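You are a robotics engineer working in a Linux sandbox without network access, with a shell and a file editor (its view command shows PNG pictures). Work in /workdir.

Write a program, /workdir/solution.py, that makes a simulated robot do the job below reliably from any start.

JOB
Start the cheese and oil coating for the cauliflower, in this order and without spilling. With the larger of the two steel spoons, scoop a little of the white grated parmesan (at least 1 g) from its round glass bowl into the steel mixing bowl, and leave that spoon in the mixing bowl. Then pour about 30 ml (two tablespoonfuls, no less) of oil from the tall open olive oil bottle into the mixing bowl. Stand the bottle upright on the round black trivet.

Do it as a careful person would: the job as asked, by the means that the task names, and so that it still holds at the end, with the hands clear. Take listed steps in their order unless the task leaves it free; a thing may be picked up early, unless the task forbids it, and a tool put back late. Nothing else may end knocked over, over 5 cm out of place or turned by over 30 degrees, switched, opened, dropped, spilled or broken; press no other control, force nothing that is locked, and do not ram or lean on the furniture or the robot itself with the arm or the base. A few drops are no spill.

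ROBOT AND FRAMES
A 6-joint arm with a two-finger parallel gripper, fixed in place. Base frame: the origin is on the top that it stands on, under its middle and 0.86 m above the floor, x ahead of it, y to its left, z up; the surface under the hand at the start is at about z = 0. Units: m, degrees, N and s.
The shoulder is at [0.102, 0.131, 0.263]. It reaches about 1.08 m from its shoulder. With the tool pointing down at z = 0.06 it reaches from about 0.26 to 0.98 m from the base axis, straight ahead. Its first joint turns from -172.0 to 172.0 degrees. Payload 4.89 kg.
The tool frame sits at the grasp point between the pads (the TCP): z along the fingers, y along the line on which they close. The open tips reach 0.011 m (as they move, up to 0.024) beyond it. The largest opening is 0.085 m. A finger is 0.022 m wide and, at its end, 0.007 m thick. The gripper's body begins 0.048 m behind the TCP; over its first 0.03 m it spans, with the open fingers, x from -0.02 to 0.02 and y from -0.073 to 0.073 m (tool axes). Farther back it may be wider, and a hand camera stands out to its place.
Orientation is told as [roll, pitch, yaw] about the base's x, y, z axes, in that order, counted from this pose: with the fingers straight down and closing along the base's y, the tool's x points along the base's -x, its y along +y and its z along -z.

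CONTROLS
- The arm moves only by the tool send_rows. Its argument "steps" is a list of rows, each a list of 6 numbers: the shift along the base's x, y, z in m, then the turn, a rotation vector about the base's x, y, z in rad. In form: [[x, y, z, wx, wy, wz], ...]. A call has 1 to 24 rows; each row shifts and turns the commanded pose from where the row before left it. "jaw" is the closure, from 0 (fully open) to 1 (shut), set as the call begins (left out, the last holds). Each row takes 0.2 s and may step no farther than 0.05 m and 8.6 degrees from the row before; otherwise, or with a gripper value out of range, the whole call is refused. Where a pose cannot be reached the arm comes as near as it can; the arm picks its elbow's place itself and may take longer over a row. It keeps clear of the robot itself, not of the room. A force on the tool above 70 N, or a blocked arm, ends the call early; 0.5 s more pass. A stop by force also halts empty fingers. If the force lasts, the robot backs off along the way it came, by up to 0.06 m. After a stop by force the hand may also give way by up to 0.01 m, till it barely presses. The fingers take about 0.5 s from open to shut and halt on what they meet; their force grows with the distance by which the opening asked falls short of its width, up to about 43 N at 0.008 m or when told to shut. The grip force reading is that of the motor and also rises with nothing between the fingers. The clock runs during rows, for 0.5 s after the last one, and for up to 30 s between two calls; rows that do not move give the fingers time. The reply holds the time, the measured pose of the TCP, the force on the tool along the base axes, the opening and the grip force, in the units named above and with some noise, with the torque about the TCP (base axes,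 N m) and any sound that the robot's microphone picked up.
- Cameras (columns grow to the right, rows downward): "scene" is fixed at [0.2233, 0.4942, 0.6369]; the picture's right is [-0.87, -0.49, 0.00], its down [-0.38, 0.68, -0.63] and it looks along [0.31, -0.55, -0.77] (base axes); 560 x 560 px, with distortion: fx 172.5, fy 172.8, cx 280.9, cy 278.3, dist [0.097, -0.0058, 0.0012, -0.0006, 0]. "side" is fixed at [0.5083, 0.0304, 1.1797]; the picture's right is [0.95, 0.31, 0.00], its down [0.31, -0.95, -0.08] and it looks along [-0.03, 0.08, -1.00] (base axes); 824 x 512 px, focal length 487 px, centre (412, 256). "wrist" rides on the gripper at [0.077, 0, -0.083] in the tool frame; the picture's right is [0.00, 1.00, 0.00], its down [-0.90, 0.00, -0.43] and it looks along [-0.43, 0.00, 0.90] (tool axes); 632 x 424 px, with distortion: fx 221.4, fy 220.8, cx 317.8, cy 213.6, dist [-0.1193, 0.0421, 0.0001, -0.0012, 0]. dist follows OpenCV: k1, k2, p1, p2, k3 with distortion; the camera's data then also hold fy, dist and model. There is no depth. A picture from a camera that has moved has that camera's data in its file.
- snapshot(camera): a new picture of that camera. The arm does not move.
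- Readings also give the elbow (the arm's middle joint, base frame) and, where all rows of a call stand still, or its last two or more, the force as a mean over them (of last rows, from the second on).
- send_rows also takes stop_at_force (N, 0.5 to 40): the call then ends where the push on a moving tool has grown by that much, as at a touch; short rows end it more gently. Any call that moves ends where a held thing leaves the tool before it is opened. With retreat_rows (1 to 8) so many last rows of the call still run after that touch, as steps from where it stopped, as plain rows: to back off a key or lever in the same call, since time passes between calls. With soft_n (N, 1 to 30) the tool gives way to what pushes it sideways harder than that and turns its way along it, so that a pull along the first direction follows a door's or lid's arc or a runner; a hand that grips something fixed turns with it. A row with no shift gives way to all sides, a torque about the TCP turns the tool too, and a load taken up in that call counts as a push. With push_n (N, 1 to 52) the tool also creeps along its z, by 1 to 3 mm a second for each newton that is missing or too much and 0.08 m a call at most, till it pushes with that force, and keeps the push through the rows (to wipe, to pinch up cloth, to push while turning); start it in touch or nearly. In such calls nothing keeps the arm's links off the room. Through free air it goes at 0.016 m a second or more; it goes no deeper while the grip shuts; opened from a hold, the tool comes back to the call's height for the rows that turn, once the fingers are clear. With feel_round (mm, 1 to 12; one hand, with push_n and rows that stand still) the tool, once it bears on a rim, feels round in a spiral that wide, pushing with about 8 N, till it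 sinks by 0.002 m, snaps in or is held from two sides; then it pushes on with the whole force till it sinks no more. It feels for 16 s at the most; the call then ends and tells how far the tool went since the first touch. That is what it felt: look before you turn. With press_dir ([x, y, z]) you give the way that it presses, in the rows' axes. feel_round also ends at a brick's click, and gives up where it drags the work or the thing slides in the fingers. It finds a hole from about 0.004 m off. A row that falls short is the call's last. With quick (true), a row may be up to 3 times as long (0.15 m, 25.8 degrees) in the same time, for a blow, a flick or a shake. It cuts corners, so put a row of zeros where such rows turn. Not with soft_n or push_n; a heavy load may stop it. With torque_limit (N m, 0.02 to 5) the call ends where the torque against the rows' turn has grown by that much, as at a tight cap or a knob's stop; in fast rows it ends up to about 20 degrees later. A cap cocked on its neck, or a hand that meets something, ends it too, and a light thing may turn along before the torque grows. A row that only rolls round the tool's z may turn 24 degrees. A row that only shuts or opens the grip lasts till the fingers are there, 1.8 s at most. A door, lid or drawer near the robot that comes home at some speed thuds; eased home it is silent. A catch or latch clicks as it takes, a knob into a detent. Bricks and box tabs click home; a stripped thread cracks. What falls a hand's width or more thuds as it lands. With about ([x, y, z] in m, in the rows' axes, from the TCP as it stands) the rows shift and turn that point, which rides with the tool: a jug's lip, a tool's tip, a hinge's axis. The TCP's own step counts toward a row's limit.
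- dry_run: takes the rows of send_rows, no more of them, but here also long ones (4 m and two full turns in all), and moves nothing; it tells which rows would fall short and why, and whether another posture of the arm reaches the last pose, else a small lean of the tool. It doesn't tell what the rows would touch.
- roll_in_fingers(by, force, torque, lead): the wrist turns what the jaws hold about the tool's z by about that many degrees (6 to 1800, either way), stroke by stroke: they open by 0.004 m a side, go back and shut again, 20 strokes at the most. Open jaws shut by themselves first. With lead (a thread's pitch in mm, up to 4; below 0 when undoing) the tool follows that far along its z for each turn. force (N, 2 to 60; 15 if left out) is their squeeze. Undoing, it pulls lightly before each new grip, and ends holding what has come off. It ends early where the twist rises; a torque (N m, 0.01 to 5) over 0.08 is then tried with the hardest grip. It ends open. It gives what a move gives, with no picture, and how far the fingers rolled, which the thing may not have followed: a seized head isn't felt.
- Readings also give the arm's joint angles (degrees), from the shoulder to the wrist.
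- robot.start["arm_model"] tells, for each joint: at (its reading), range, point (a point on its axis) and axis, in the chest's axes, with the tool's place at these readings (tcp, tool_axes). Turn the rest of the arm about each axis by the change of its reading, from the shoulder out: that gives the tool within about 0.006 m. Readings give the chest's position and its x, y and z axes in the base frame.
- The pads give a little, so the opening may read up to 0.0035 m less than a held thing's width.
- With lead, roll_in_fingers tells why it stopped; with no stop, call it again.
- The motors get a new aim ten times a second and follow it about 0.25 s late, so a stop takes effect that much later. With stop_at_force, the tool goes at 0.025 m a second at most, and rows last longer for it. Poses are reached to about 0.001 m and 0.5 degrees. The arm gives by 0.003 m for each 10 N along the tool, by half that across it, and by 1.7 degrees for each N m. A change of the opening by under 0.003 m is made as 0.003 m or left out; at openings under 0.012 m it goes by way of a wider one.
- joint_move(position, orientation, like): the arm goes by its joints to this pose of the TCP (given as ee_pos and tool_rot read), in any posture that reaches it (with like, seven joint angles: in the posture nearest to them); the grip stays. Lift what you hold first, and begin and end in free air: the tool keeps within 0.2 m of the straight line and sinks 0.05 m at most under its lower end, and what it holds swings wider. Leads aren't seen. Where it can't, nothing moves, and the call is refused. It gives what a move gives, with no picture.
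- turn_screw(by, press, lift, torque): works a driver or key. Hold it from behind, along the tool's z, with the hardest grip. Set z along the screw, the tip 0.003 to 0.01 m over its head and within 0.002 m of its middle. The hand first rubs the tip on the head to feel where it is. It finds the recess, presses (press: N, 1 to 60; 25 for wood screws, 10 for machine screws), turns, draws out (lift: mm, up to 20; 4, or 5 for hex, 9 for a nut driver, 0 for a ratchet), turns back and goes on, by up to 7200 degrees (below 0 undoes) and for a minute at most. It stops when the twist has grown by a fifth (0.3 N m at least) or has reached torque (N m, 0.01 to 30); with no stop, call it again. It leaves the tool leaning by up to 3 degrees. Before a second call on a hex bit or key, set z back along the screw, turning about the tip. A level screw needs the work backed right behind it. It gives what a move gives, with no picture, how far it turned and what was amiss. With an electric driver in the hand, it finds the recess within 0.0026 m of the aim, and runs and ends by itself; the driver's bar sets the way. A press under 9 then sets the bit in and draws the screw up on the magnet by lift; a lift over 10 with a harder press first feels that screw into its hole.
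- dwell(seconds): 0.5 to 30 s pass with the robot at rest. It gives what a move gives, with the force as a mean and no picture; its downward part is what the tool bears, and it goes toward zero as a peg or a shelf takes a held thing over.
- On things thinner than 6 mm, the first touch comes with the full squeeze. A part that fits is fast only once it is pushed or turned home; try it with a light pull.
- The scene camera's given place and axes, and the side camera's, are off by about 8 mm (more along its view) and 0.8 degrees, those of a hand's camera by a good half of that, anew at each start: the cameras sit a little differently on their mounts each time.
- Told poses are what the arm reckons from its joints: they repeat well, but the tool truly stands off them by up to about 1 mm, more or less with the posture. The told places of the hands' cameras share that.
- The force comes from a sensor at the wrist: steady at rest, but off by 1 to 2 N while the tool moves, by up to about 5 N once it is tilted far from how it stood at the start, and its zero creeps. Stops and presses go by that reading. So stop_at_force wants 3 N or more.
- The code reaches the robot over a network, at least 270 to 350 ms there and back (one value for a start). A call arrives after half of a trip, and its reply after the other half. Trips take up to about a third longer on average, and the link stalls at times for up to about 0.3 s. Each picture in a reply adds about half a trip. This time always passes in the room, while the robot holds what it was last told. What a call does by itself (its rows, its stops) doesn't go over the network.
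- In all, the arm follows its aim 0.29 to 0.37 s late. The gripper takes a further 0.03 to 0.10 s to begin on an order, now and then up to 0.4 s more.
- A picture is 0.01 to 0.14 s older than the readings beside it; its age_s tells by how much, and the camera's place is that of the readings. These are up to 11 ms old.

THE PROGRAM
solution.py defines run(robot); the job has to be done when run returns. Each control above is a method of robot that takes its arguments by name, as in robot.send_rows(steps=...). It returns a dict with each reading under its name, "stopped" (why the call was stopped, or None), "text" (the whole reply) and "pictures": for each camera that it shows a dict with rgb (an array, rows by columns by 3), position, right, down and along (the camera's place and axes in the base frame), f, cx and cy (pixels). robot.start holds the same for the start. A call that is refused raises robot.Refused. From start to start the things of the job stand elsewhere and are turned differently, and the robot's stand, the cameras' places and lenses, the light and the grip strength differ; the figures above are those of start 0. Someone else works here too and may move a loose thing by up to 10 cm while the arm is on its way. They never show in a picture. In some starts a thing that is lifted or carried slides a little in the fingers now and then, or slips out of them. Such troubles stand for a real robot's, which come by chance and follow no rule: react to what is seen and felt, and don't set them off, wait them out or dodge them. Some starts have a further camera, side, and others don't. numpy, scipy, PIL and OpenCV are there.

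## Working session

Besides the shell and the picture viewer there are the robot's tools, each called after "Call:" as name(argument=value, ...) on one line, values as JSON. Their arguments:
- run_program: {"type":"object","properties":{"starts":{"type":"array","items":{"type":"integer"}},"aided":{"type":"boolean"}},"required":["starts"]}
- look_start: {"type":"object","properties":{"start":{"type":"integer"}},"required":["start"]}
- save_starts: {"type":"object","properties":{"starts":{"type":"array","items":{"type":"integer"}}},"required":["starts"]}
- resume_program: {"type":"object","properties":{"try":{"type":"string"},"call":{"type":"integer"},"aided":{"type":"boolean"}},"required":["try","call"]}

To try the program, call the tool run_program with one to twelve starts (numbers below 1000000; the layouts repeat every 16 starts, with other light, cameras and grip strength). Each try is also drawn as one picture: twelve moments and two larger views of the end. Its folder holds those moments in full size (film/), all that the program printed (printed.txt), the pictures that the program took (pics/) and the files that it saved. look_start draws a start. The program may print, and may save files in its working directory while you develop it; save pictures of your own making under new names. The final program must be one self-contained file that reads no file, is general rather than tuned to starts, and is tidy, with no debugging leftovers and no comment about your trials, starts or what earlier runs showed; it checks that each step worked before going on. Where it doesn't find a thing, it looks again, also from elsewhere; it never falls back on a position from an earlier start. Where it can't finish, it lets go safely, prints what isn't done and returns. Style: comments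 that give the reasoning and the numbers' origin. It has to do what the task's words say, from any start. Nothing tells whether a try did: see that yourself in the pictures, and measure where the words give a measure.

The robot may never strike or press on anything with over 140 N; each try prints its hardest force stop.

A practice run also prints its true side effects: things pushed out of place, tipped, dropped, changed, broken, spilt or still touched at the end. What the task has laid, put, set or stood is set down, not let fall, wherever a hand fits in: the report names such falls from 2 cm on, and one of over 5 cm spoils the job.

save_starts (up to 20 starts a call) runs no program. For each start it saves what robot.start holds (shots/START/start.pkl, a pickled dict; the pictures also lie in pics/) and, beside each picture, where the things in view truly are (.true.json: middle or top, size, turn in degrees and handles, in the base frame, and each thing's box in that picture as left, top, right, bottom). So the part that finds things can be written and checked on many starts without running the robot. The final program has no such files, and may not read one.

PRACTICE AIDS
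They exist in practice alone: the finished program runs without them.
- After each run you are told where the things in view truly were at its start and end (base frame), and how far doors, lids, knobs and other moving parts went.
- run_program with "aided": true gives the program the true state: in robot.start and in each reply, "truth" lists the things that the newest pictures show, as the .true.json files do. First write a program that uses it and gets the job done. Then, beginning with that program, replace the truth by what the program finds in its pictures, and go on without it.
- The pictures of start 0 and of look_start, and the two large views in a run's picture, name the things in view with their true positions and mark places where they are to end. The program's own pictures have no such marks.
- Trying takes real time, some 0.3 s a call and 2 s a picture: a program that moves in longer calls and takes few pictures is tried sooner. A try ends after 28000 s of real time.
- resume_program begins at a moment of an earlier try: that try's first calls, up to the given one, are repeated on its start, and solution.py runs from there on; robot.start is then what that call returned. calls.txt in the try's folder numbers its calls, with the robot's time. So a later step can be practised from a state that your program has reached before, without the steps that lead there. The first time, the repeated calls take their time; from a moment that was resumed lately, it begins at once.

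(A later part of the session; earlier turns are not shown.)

```bash
cd /workdir/dev; wc -l p1_arm.py p2_vis.py p3_job.py wrap.py mock.py; cat mk.sh
```

```text
  270 p1_arm.py
  640 p2_vis.py
  722 p3_job.py
   76 wrap.py
   81 mock.py
 1789 total
#!/bin/bash
# ./mk.sh final | ./mk.sh [extra.py]
cd /workdir/dev
if [ "$1" = final ]; then cat p1_arm.py p2_vis.py p3_job.py > ../solution.py
else cat p1_arm.py p2_vis.py p3_job.py > ../solution.py; sed "/^#EXTRA/r ${1:-/dev/null}" wrap.py >> ../solution.py; fi
python3 -m py_compile ../solution.py && wc -l ../solution.py
```

```bash
cd /workdir/dev; cat p1_arm.py
```

```text
from contextlib import suppress
from copy import copy
from itertools import combinations, product

import cv2
import numpy as np
from scipy.ndimage import gaussian_filter1d
from scipy.optimize import least_squares
from scipy.spatial.transform import Rotation


class Trouble(Exception):
    """A step did not work out; the message says what was seen or felt."""


class Mishap(Trouble):
    """A thing slipped or is not where it was: worth another look and another attempt."""


class NoRoom(Trouble):
    """A move was not begun, because the arm has no clear way for it."""


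# ---------------------------------------------------------------- geometry

X, Y, UP = np.eye(3)
TOOL_AT_ZERO = np.diag([-1.0, 1.0, -1.0])     # the tool's axes where tool_rot reads 0, 0, 0


def sin(degrees):
    return np.sin(np.radians(degrees))


def cos(degrees):
    return np.cos(np.radians(degrees))


def wrap(degrees, period=360.0):
    return (degrees + period / 2) % period - period / 2


def heading(azimuth):
    return np.stack([cos(azimuth), sin(azimuth), np.zeros(np.shape(azimuth))], -1)


def azimuth_of(vector):
    return np.degrees(np.arctan2(vector[1], vector[0]))


def flat(point):
    return np.array([point[0], point[1], 0.0])


def tilt_of(T):
    return np.degrees(np.arccos(np.clip(T[2, 2], -1, 1)))


def turn(axis, degrees):
    return Rotation.from_rotvec(np.radians(degrees) * np.asarray(axis, float)).as_matrix()


def pose(position, axes):
    T = np.eye(4)
    T[:3, :3], T[:3, 3] = axes, position
    return T


def shifted(T, by):
    return pose(T[:3, 3] + by, T[:3, :3])


def apply(T, points):
    return points @ T[:3, :3].T + T[:3, 3]


def step_between(A, B):
    """Shift (m) and rotation vector (rad) that lead from pose A to pose B, in base axes."""
    return B[:3, 3] - A[:3, 3], Rotation.from_matrix(B[:3, :3] @ A[:3, :3].T).as_rotvec()


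def apart(A, B):
    """Distance (m) and angle (degrees) between two poses."""
    shift, spin = step_between(A, B)
    return np.linalg.norm(shift), np.degrees(np.linalg.norm(spin))


def blend(A, B, share):
    shift, spin = step_between(A, B)
    return pose(A[:3, 3] + share * shift, Rotation.from_rotvec(share * spin).as_matrix() @ A[:3, :3])


def line(A, B, count=6):
    return [blend(A, B, share) for share in np.linspace(0, 1, count)]


def fingers_down(azimuth, lean=0.0):
    """Tool axes with the fingers leaning toward the azimuth and the camera on the far side from it."""
    return turn(UP, azimuth) @ turn(Y, -lean) @ TOOL_AT_ZERO


def fingers_level(azimuth, dip=0.0):
    """Tool axes with the fingers along the azimuth and dipped, closing sideways, the camera on top."""
    return turn(UP, azimuth) @ turn(Y, dip) @ np.column_stack([UP, -Y, X])


# ---------------------------------------------------------------- the arm

# Link lengths and joint ranges as arm_model gives them (its third joint is a dummy).
SHOULDER = np.array([0.06, 0.0, 0.263])
UPPER_ARM, FOREARM, WRIST_SIDE, WRIST_DROP, HAND = 0.425, 0.392, 0.134, 0.100, 0.242
JOINT_RANGE = np.array([[-170, 170], [-95, 112], [2, 164], [-66, 273], [-170, 170], [-175, 175]])
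# The wrist has two postures. With level fingers the usual one hangs the forearm's end 0.1 m
# under the tool, in the table; the flipped one carries it 0.1 m above.
USUAL, FLIPPED = 1, -1
CAMERA = np.array([0.077, 0.0, -0.083])       # tool frame, from the robot's description
CAMERA_LEAN = 25.5                            # degrees from the tool's z toward the fingers
FULL_OPENING = 0.085
EMPTY = 0.003                                 # the spoon's neck, 4 mm wide, is the thinnest that is held
TIP_REACH = 0.024                             # nearly shut finger tips beyond the TCP
CLUTTER = 0.05                                # dishes and utensils on the table are lower than this


def joints_for(T, posture):
    """The six joint angles for a tool pose, or None where it is out of reach or near a limit."""
    z = T[:3, 2]
    wrist = T[:3, 3] - HAND * z - SHOULDER
    radius = np.hypot(wrist[0], wrist[1])
    if radius < WRIST_SIDE + 0.05:
        return None
    base = azimuth_of(wrist) - np.degrees(np.arcsin(WRIST_SIDE / radius))
    ahead, left = heading(base), heading(base + 90)
    bend = posture * np.degrees(np.arccos(np.clip(z @ left, -1, 1)))
    if not 20 < abs(bend) < 160:              # a stretched wrist is singular
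        return None
    swing = np.degrees(np.arctan2(-posture * z[2], posture * z @ ahead))
    drop = sin(swing) * ahead + cos(swing) * UP
    end = wrist - WRIST_SIDE * left - WRIST_DROP * drop
    stretch = (end @ end - UPPER_ARM ** 2 - FOREARM ** 2) / (2 * UPPER_ARM * FOREARM)
    if abs(stretch) > cos(12):                # so is a stretched elbow
        return None
    elbow = np.degrees(np.arccos(stretch))
    lift = np.degrees(np.arctan2(end @ ahead, end[2])
                      - np.arctan2(FOREARM * sin(elbow), UPPER_ARM + FOREARM * cos(elbow)))
    middle = JOINT_RANGE[3].mean()
    q = np.array([wrap(base), lift, elbow, middle + wrap(lift + elbow + 90 - swing - middle), bend,
                  np.degrees(np.arctan2(T[:3, 0] @ np.cross(drop, z), -T[:3, 0] @ drop))])
    return q if np.all(q > JOINT_RANGE[:, 0] + 4) and np.all(q < JOINT_RANGE[:, 1] - 4) else None


def links(q):
    """The tool's pose for six joint angles, and balls (x, y, z, radius) that wrap forearm and wrist."""
    ahead, left = heading(q[0]), heading(q[0] + 90)
    elbow = SHOULDER + UPPER_ARM * (sin(q[1]) * ahead + cos(q[1]) * UP)
    end = elbow + FOREARM * (sin(q[1] + q[2]) * ahead + cos(q[1] + q[2]) * UP)
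    swing = q[1] + q[2] - q[3] + 90
    drop = sin(swing) * ahead + cos(swing) * UP
    z = sin(q[4]) * (cos(swing) * ahead - sin(swing) * UP) + cos(q[4]) * left
    x = -cos(q[5]) * drop + sin(q[5]) * np.cross(drop, z)
    knee = end + WRIST_SIDE * left
    wrist = knee + WRIST_DROP * drop
    # The housings are 0.08 m thick and their caps stand 0.06 m beyond the axes' crossings.
    centres = [end + share * (elbow - end) for share in (0.15, 0.3, 0.5)]
    centres += [end - 0.025 * left, end + 0.06 * left, knee - 0.025 * drop, knee + 0.04 * drop]
    centres += [wrist + along * z for along in (-0.025, 0.03, 0.08, 0.125)]
    return (pose(wrist + HAND * z, np.column_stack([x, np.cross(z, x), z])),
            np.column_stack([centres, np.full(len(centres), 0.05)]))


def swing(A, B, posture):
    """The tool's path when all joints turn evenly; it cannot wind up a joint or cross the base."""
    start, goal = joints_for(A, posture), joints_for(B, posture)
    if start is None or goal is None:
        return [A, B]
    count = 2 + int(np.abs(goal - start).max() / 5)
    return [A] + [links(q)[0] for q in np.linspace(start, goal, count)[1:-1]] + [B]


def hand_balls(opening):
    """Balls in the tool frame that wrap palm, knuckles, pads and camera."""
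    wide = 0.030 + 0.3 * opening              # the knuckles reach 0.073 m when fully open
    fingers = [[0, side * y, z, radius] for side in (-1, 1) for y, z, radius in ((wide, -0.04, 0.022), (opening / 2, 0.005, 0.02))]
    return np.array(fingers + [[0, 0, -0.082, 0.042], [*CAMERA, 0.026], [0.045, 0, -0.105, 0.025]])


def clearance(balls, posts, floor=CLUTTER):
    """Least gap between balls and the floor height or upright cylinders (x, y, radius, height)."""
    gap = np.min(balls[:, 2] - balls[:, 3]) - floor
    for x, y, radius, height in posts:
        aside = np.maximum(np.hypot(balls[:, 0] - x, balls[:, 1] - y) - radius, 0)
        gap = min(gap, np.min(np.hypot(aside, np.maximum(balls[:, 2] - height, 0)) - balls[:, 3]))
    return gap


def carried(T, balls):
    return np.column_stack([apply(T, balls[:, :3]), balls[:, 3]])


class Arm:
    """Keeps the commanded pose and turns paths of tool poses into calls of send_rows."""

    def __init__(self, robot):
        self.robot, self.holding = robot, False
        self.note(robot.start)
        self.aim = self.tool.copy()

    def note(self, reply):
        self.reply = reply
        axes = Rotation.from_euler('xyz', reply['tool_rot'], degrees=True).as_matrix() @ TOOL_AT_ZERO
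        self.tool = pose(reply['ee_pos'], axes)
        self.joints = np.delete(reply['joint angles'], 2)
        self.posture = USUAL if self.joints[4] > 0 else FLIPPED
        self.gap = reply['finger_gap']
        return reply

    def rows(self, poses):
        return [np.concatenate(step_between(A, B)).tolist() for A, B in zip([self.aim] + poses, poses)]

    def reaches(self, path):
        """Whether the path keeps clear of the robot's own mast and shoulder, by a dry run of up to 24 rows."""
        picks = np.unique(np.linspace(0, len(path) - 1, 24).round().astype(int))
        return 'would fall short' not in self.robot.dry_run(steps=self.rows([path[i] for i in picks]))

    def send(self, poses, **options):
        """One call with a row for each pose. Tells whether it ran through and the tool arrived."""
        stopped = self.note(self.robot.send_rows(steps=self.rows(poses), **options))['stopped']
        distance, angle = apart(self.tool, poses[-1])
        arrived = not stopped and distance < 0.008 and angle < 3
        self.aim = (poses[-1] if arrived else self.tool).copy()
        if self.holding and (self.gap < EMPTY or 'left the tool' in (stopped or '')):
            raise Mishap('the held thing slipped out of the fingers')
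        return arrived

    def follow(self, path, speed=0.2, spin=38.0, **options):
        """Pass through the poses at up to speed (m/s) and spin (degrees/s).

        The arm rests between calls, so each call eases in and out by itself.
        """
        path = [self.aim] + list(path)
        spans = np.array([apart(A, B) for A, B in zip(path, path[1:])]) / [speed, spin]
        clock = np.concatenate([[0], np.cumsum(spans.max(1) + 1e-6)])
        calls = int(np.ceil(clock[-1] / 4.2))             # 24 rows of 0.2 s, less the easing
        for call in range(calls):
            count = int(np.ceil(clock[-1] / calls / 0.2)) + 2
            pace = np.minimum(np.minimum(np.arange(count), np.arange(count)[::-1]) + 1, 3)
            times = (call + np.cumsum(pace) / pace.sum()) * clock[-1] / calls
            places = np.interp(times, clock, np.arange(len(path)))
            starts = np.minimum(places.astype(int), len(path) - 2)
            if not self.send([blend(path[i], path[i + 1], at - i) for i, at in zip(starts, places)], **options):
                return False
        return True

    def go(self, path, speed=0.2, spin=38.0, **options):
        if not self.follow(path, speed, spin, **options):
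            raise Trouble(f"the arm did not arrive ({self.reply['stopped'] or 'it fell short'})")

    def grip(self, opening):
        """Set the fingers; an opening of 0 squeezes with all their force."""
        self.send([self.aim] * 2, jaw=float(np.clip(1 - opening / FULL_OPENING, 0, 1)))

    def change_posture(self, T, posture):
        angles = np.degrees(Rotation.from_matrix(T[:3, :3] @ TOOL_AT_ZERO.T).as_euler('xyz'))
        self.note(self.robot.joint_move(position=T[:3, 3].tolist(), orientation=angles.tolist(),
                                        like=np.insert(joints_for(T, posture), 2, 0).tolist()))
        arrived = apart(self.tool, T)[0] < 0.008 and self.posture == posture
        self.aim = (T if arrived else self.tool).copy()
        if not arrived:
            raise Trouble('the wrist did not turn over')

    def rest(self, seconds):
        self.send([self.aim] * round(seconds / 0.2))
```

```bash
cd /workdir/dev; sed -n 1,330p p2_vis.py
```

```text
# ---------------------------------------------------------------- pictures

def blur(image, sigma):
    return cv2.GaussianBlur(image, (0, 0), sigma)


def box(xs, ys, zs):
    return np.array([[x, y, z] for x in xs for y in ys for z in zs], float)


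def hand_parts(opening):
    """Convex parts of the hand that show in its camera, as corner points in the tool frame."""
    parts = [box((-0.02, 0.033), (-0.036, 0.036), (-0.07, -0.058))]
    for side in (-1, 1):
        pad = side * (opening / 2 + np.array([-0.001, 0.009]))
        parts.append(box((-0.012, 0.012), pad, (-0.03, TIP_REACH - 1.7 * opening ** 2)))
        parts.append(np.vstack([box((-0.019, 0.019), pad + side * np.array([-0.002, 0.014]), (-0.03,)),
                                box((-0.019, 0.019), (side * 0.01, side * 0.07), (-0.07,))]))
    return parts


class View:
    """One picture of the hand camera. Its place is the told one, corrected by the shared mount."""

    def __init__(self, picture, mount, tool, blocking, softness=0.7):
        self.rgb = picture['rgb'].astype(np.float32)
        self.grey = np.log(self.rgb.mean(2) + 10)         # in logs, contrast does not depend on the light
        axes = np.column_stack([picture['right'], picture['down'], picture['along']])
        self.told = pose(picture['position'], Rotation.from_matrix(axes).as_matrix())
        self.focal = np.array([picture['f'], picture.get('fy', picture['f'])])
        self.middle = np.array([picture['cx'], picture['cy']])
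        self.lens = picture.get('dist', np.zeros(5))
        self.mount, self.tool = mount, tool
        self.slopes = cv2.merge([cv2.Sobel(blur(self.grey, softness), cv2.CV_32F, *order, scale=softness / 5.6)
                                 for order in ((1, 0), (0, 1))])
        self.free = self.free_of([apply(tool, part) for part in blocking])

    @property
    def camera(self):
        return self.told @ self.mount

    def pixels(self, points):
        """Column and row of base-frame points, by OpenCV's lens model."""
        camera = self.camera
        seen = (points - camera[:3, 3]) @ camera[:3, :3]
        depth = np.maximum(seen[..., 2], 0.2 * np.abs(seen[..., :2]).max(-1) + 1e-6)   # behind means far outside
        x, y = seen[..., 0] / depth, seen[..., 1] / depth
        r2 = np.minimum(x * x + y * y, 5.0)               # the picture's corners lie at about 3
        k1, k2, p1, p2, k3 = self.lens
        gain = 1 + r2 * (k1 + r2 * (k2 + r2 * k3))
        bent = [x * gain + 2 * p1 * x * y + p2 * (r2 + 2 * x * x), y * gain + p1 * (r2 + 2 * y * y) + 2 * p2 * x * y]
        return (np.stack(bent, -1) * self.focal + self.middle).astype(np.float32)

    def free_of(self, parts):
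        """A picture that is 1 where none of these convex parts is in the way."""
        blocked = np.zeros(self.grey.shape, np.uint8)
        for corners in parts:
            edges = corners[:, None, None] + np.linspace(0, 1, 5)[:, None] * (corners[None] - corners[:, None])[:, :, None]
            cv2.fillConvexPoly(blocked, cv2.convexHull(self.pixels(edges).reshape(-1, 2).astype(np.int32)), 1)
        blocked[[0, -1]] = blocked[:, [0, -1]] = 1
        return 1 - cv2.dilate(blocked, np.ones((7, 7))).astype(np.float32)


def read(image, pixels):
    """The image's values at an array of pixel places; 0 outside."""
    rows = pixels.reshape(-1, pixels.shape[-2], 2)
    parts = [cv2.remap(image, rows[at:at + 30000], None, cv2.INTER_LINEAR) for at in range(0, len(rows), 30000)]
    return np.concatenate(parts).reshape(pixels.shape[:-1] + image.shape[2:])


def level_grid(centre, half, step):
    """Points of a level square round the centre; columns run along x and rows along y."""
    ticks = np.arange(-round(half / step), round(half / step) + 1) * step
    return centre + ticks[None, :, None] * X + ticks[:, None, None] * Y


def table_ties(views, centre):
    """Patches of the table's grain that two views share, as (view, view, ray, ray) in camera axes."""
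    step, patch, slack = 0.0015, 16, 10                   # 5 cm patches may be 15 mm apart
    grid = level_grid(flat(centre), 0.75, step)
    maps = []
    for view in views:
        pixels, eye = view.pixels(grid), view.camera[:3, 3]
        grain = read(view.grey, pixels)
        usable = (read(view.free, pixels) > 0.99) & (np.linalg.norm(grid - flat(eye), axis=2) < 1.3 * eye[2])
        maps.append((np.tanh((blur(grain, 1.2) - blur(grain, 6)) / 0.05),
                     cv2.erode(usable.astype(np.uint8), np.ones((49, 49)), borderValue=0)))
    ties, wide = [], patch + slack
    for i, j in combinations(range(len(views)), 2):
        (first, usable), (second, usable_too) = maps[i], maps[j]
        for row, column in 24 * np.argwhere((usable & usable_too)[::24, ::24]):
            if min(row, column) < wide or max(row, column) >= len(grid) - wide:
                continue
            match = cv2.matchTemplate(second[row - wide:row + wide + 1, column - wide:column + wide + 1],
                                      first[row - patch:row + patch + 1, column - patch:column + patch + 1],
                                      cv2.TM_CCOEFF_NORMED)
            _, best, _, (u, v) = cv2.minMaxLoc(match)
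            if best < 0.5 or not (0 < u < 2 * slack and 0 < v < 2 * slack):
                continue
            m = match[v - 1:v + 2, u - 1:u + 2]
            twist = (m[0, 0] + m[2, 2] - m[0, 2] - m[2, 0]) / 4
            curve = np.array([[m[1, 0] + m[1, 2] - 2 * best, twist], [twist, m[0, 1] + m[2, 1] - 2 * best]])
            if np.linalg.eigvalsh(curve)[1] > -0.02:      # a mere line fixes one direction only
                continue
            offset = [u - slack, v - slack] - np.linalg.solve(curve, [m[1, 2] - m[1, 0], m[2, 1] - m[0, 1]]) / 2
            point = grid[row, column]
            ties.append((i, j, apply(np.linalg.inv(views[i].camera), point),
                         apply(np.linalg.inv(views[j].camera), point + flat(offset * step))))
    return ties


def calibrate(views, mount):
    """Set the mount's error (some 5 mm and half a degree) so that the views agree on the table top.

    Returns the number of patches that then agree within a millimetre.
    """
    told = np.array([view.told for view in views])
    error, agreeing = np.zeros(6), 0
    for _ in range(2):
        ties = table_ties(views, told[:, :3, 3].mean(0))
        if len(ties) < 30:
            break
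        first, second, first_ray, second_ray = map(np.array, zip(*ties))

        def misses(error):
            cameras = told @ pose(error[:3], Rotation.from_rotvec(error[3:]).as_matrix())
            spots = []
            for which, rays in ((first, first_ray), (second, second_ray)):
                eye, ray = cameras[which, :3, 3], np.einsum('nij,nj->ni', cameras[which, :3, :3], rays)
                spots.append(eye[:, :2] - ray[:, :2] * eye[:, 2:] / ray[:, 2:])
            # The last terms keep the error near its stated size where the views leave it open.
            return np.concatenate([1000 * (spots[0] - spots[1]).ravel(), error / 0.01])

        for scale in (3, 1, 0.5):                         # mm; things on the table and the floor are outliers
            error = least_squares(misses, error, loss='cauchy', f_scale=scale, x_scale=0.01).x
        mount[:] = pose(error[:3], Rotation.from_rotvec(error[3:]).as_matrix())
        agreeing = np.sum(np.linalg.norm(misses(error)[:-6].reshape(-1, 2), axis=1) < 1)
    return agreeing


# ---------------------------------------------------------------- the things' shapes

def strokes(points, length):
    """A polyline cut into even strokes of about that length: an array [stroke, end, xyz]."""
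    way = np.concatenate([[0], np.cumsum(np.linalg.norm(np.diff(points, axis=0), axis=1))])
    marks = np.linspace(0, way[-1], max(2, round(way[-1] / length) + 1))
    points = np.column_stack([np.interp(marks, way, column) for column in points.T])
    return np.stack([points[:-1], points[1:]], 1)


def ring(radius, height):
    return strokes(radius * heading(np.linspace(0, 360, 91)) + height * UP, radius / 10)


# All sizes are measured in close pictures of the things. Each thing's origin is on the table under its middle.
BOWL_RADIUS, BOWL_HEIGHT = 0.080, 0.078
GLASS_RADIUS, GLASS_HEIGHT, HEAP_RADIUS, HEAP_HEIGHT = 0.053, 0.044, 0.038, 0.022
TRIVET_RADIUS, TRIVET_HEIGHT = 0.090, 0.018
CAULIFLOWER_RADIUS, CAULIFLOWER_HEIGHT = 0.085, 0.11
RIMS = {'mixing bowl': ring(BOWL_RADIUS, BOWL_HEIGHT),
        'parmesan': np.vstack([ring(GLASS_RADIUS - 0.001, GLASS_HEIGHT), ring(HEAP_RADIUS, HEAP_HEIGHT)]),
        'trivet': ring(TRIVET_RADIUS - 0.001, TRIVET_HEIGHT - 0.002)}

# The large spoon as it lies, handle to tip: place along it, half width, height of the edge.
# The teaspoon is a quarter shorter, so this outline does not fit it.
SPOON_EDGE = np.array([[-95.5, 0, 2], [-94, 3.4, 2], [-91, 5.7, 2], [-85, 6, 2], [-65, 5.7, 3], [-45, 4.9, 6], [-20, 3.6, 11],
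                       [0, 2.6, 14], [18, 2.1, 16], [30, 2.9, 16], [33, 4.9, 15], [36, 8.9, 15], [40, 13, 15],
                       [45, 16.2, 14], [50, 18.1, 14], [56, 19.4, 14], [62, 19.8, 14], [68, 19.5, 14], [74, 18.3, 14],
                       [80, 16.2, 14], [85, 13.4, 14], [90, 9.4, 14], [93, 6.2, 14], [94.5, 3.4, 14], [94.7, 0, 14]]) / 1000
SPOON = strokes(np.vstack([SPOON_EDGE, SPOON_EDGE[-2::-1] * [1, -1, 1]]), 0.004)
SPOON_HANDLE, SPOON_BOWL = SPOON[SPOON[:, 0, 0] < 0.03], SPOON[SPOON[:, 0, 0] >= 0.03]
SPOON_FRONT = strokes(np.vstack([SPOON_EDGE[8:], SPOON_EDGE[-2:7:-1] * [1, -1, 1]]), 0.002)    # what shows of it when held
SPOON_TIP = SPOON_EDGE[-1]
# How it rests with its handle on a bowl's rim: the tip's m past the middle and over the table, and the pitch.
LEANING = {'mixing bowl': (0.02, 0.008, 43), 'parmesan': (0.015, 0.018, 22)}
# No edges are expected 13 mm beside the spoon or in line with it; ribs and long edges fail that.
ROUND_SPOON = np.vstack([strokes(SPOON_EDGE[3:-4] * [1, side, 1] + side * 0.013 * Y, 0.008) for side in (-1, 1)]
                        + [strokes(np.array([[0.105, side, 0], [0.135, side, 0]]) * [end, 0.004, 1], 0.008)
                           for side in (-1, 1) for end in (-1, 1)])

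# The bottle, foot to mouth: height, half width across the flats, radius of the corners.
BOTTLE_SHAPE = np.array([[4, 29.7, 11], [186, 29.7, 11], [194, 29.4, 11], [202, 27.6, 11], [212, 21.9, 12],
                         [222, 16.6, 15], [230, 13.4, 13.4], [286, 13.4, 13.4]]) / 1000
BOTTLE_HEIGHT, BOTTLE_WALL, MOUTH_RADIUS, LABEL_TOP = 0.288, 0.0023, 0.0105, 0.167


def on_spoon(along):
    """The point of the spoon's midline at that place."""
    return np.array([along, 0, np.interp(along, SPOON_EDGE[:, 0], SPOON_EDGE[:, 2])])


def spoon_at(centre, azimuth, ahead, height, pitch):
    """The spoon's pose with its tip that far ahead of the centre and that high, pitched tip down."""
    axes = turn(UP, azimuth) @ turn(Y, pitch)
    return pose(flat(centre) + ahead * heading(azimuth) + height * UP - axes @ SPOON_TIP, axes)


def bottle_section(height, normal):
    """The point of the bottle's rounded square at a height where its wall faces that way (radians)."""
    half, corner = (np.interp(height, BOTTLE_SHAPE[:, 0], BOTTLE_SHAPE[:, k]) for k in (1, 2))
    return np.stack(np.broadcast_arrays(*[(half - corner) * np.sign(part) + corner * part
                                          for part in (np.cos(normal), np.sin(normal))], height), -1)


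def bottle_hollow(height, across):
    """How far the bottle's inside reaches to either side of a point in its middle plane."""
    half, corner = (np.interp(height, BOTTLE_SHAPE[:, 0], BOTTLE_SHAPE[:, k]) - BOTTLE_WALL for k in (1, 2))
    into_corner = np.maximum(np.abs(across) - half + corner, 0)
    return (half - corner + np.sqrt(np.maximum(corner ** 2 - into_corner ** 2, 0))) * (np.abs(across) < half)


def bottle_outline(view, poses):
    """The bottle's two side contours as this view sees them, for each pose."""
    heights = np.concatenate([np.arange(4, 180, 11), np.arange(180, 236, 3), np.arange(236, 287, 8)]) / 1000
    eye = np.einsum('nji,nj->ni', poses[:, :3, :3], view.camera[:3, 3] - poses[:, :3, 3])[:, None]
    bearing, distance = np.arctan2(eye[..., 1], eye[..., 0]), np.hypot(eye[..., 0], eye[..., 1])
    sides = []
    for side in (-1, 1):
        normal = bearing + side * np.pi / 2 + 0 * heights
        for _ in range(3):                    # the contour lies where the wall's tangent plane meets the eye
            facing = np.stack([np.cos(normal), np.sin(normal), 0 * normal], -1)
            low, high = ((bottle_section(heights + by, normal) * facing).sum(-1) for by in (-0.003, 0.003))
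            reach = (low + high) / 2 + (high - low) / 0.006 * (eye[..., 2] - heights)
            normal = bearing + side * np.arccos(np.clip(reach / distance, -1, 1))
        contour = bottle_section(heights, normal)
        sides.append(np.stack([contour[:, :-1], contour[:, 1:]], 2))
    return np.einsum('nij,nsej->nsei', poses[:, :3, :3], np.concatenate(sides, 1)) + poses[:, None, None, :3, 3]


# What each thing blocks of the picture when it is held (convex parts), and balls that wrap it.
HIDES = {'spoon': [box((-0.095, 0.035), (-0.007, 0.007), (0, 0.016)), SPOON_BOWL[::3, 0] * [1.05, 1.15, 1.3]],
         'bottle': [bottle_section(np.array(heights)[:, None], np.radians(np.arange(15, 360, 30))).reshape(-1, 3)
                    for heights in ((0.0, 0.19, 0.202, 0.228), (0.228, BOTTLE_HEIGHT))]}
WRAPS = {'spoon': np.array([[*on_spoon(along), 0.012 if along < 0.04 else 0.02]
                            for along in (-0.088, -0.06, -0.035, -0.01, 0.02, 0.05, 0.078)]),
         'bottle': np.array([[0, 0, height, radius] for height, radius in (
             (0.025, 0.04), (0.07, 0.04), (0.11, 0.04), (0.15, 0.04), (0.19, 0.036), (0.225, 0.022), (0.255, 0.017),
             (0.28, 0.017))])}


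# ---------------------------------------------------------------- matching shapes to pictures

FAINT = 0.03                                  # slope of the log brightness per pixel that wood grain reaches


def edge_match(view, outline):
    """For each stroke, how well an edge of the picture runs along it (-1 to 1), and whether it is seen."""
    ends = view.pixels(outline)
    middle, along = ends.mean(-2), ends[..., 1, :] - ends[..., 0, :]
    along /= np.linalg.norm(along, axis=-1, keepdims=True) + 1e-6
    slope = read(view.slopes, middle)
    across = slope[..., 0] * along[..., 1] - slope[..., 1] * along[..., 0]
    lengthwise = (slope * along).sum(-1)
    return (np.abs(across) - np.abs(lengthwise)) / (np.hypot(across, lengthwise) + 2 * FAINT), read(view.free, middle)


def outline_score(views, outline, enough=0.6):
    """Mean edge match of outlines [..., stroke, end, xyz], which may be given as a function of the view.

    It is cut where less than enough of an outline shows, for a mostly hidden one proves little.
    """
    total = seen = 0
    for view in views:
        match, free = edge_match(view, outline(view) if callable(outline) else outline)
        total, seen = total + (match * free).mean(-1), seen + free.mean(-1)
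    return total / np.maximum(seen, enough)


def moves(rows, pivot=(0, 0, 0)):
    """Poses for rows of x, y, z, azimuth, pitch and roll; the turns are about the pivot."""
    T = np.tile(np.eye(4), (len(rows), 1, 1))
    T[:, :3, :3] = Rotation.from_euler('ZYX', rows[:, 3:], degrees=True).as_matrix()
    T[:, :3, 3] = rows[:, :3] + pivot - T[:, :3, :3] @ pivot
    return T


def all_moves(x=0, y=0, z=0, azimuth=0, pitch=0, pivot=(0, 0, 0)):
    """The moves for every combination of these values."""
    return moves(np.stack(np.meshgrid(x, y, z, azimuth, pitch, 0), -1).reshape(-1, 6), pivot)


def placed(poses, outline):
    return np.einsum('nij,sej->nsei', poses[:, :3, :3], outline) + poses[:, None, None, :3, 3]


def fit(score, start, slack, pivot=(0, 0, 0), rounds=9):
    """The pose near start with the best score, and that score. The score takes many poses at once.

    Slack gives the likely shifts (m) and turns about the pivot (degrees) in the thing's own axes.
    Each round tries a cloud of poses and shrinks it, so that near false peaks are passed over.
    """
    random = np.random.default_rng(0)
    best, spread = np.zeros(6), np.array(slack, float)
    for _ in range(rounds):
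        rows = best + spread * np.vstack([np.zeros(6), random.normal(size=(40 * np.count_nonzero(slack), 6))])
        poses = start @ moves(rows, pivot)
        scores = score(poses)
        best, spread = rows[np.argmax(scores)], 0.68 * spread
    return poses[np.argmax(scores)], scores.max()


def fit_best(score, poses, slack, pivot=(0, 0, 0), rounds=9):
    """The best fit that starts from one of the five most promising poses."""
    return best_of(fit(score, T, slack, pivot, rounds) for T in poses[np.argsort(-score(poses))[:5]])


def ranked(hits):
    """Tuples that end in a score, best first; equal ones keep their order."""
    return sorted(hits, key=lambda hit: -hit[-1])


def best_of(hits):
    return ranked(hits)[0]


def from_above(views, grid, measure):
    """Mean over the views of measure(view, pixels) on a level grid. Near, steep views count most."""
    total = weight = 0
    for view in views:
        pixels, offset = view.pixels(grid), view.camera[:3, 3] - grid
        sharpness = offset[..., 2] / (offset * offset).sum(-1)        # pixels per metre, but for a factor
        steep = np.hypot(offset[..., 0], offset[..., 1]) < 2 * offset[..., 2]
        share = read(view.free, pixels) * steep * sharpness ** 2
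        total, weight = total + share * measure(view, pixels), weight + share
    return total / np.maximum(weight, 1e-6)


def edge_direction(view, pixels):
```

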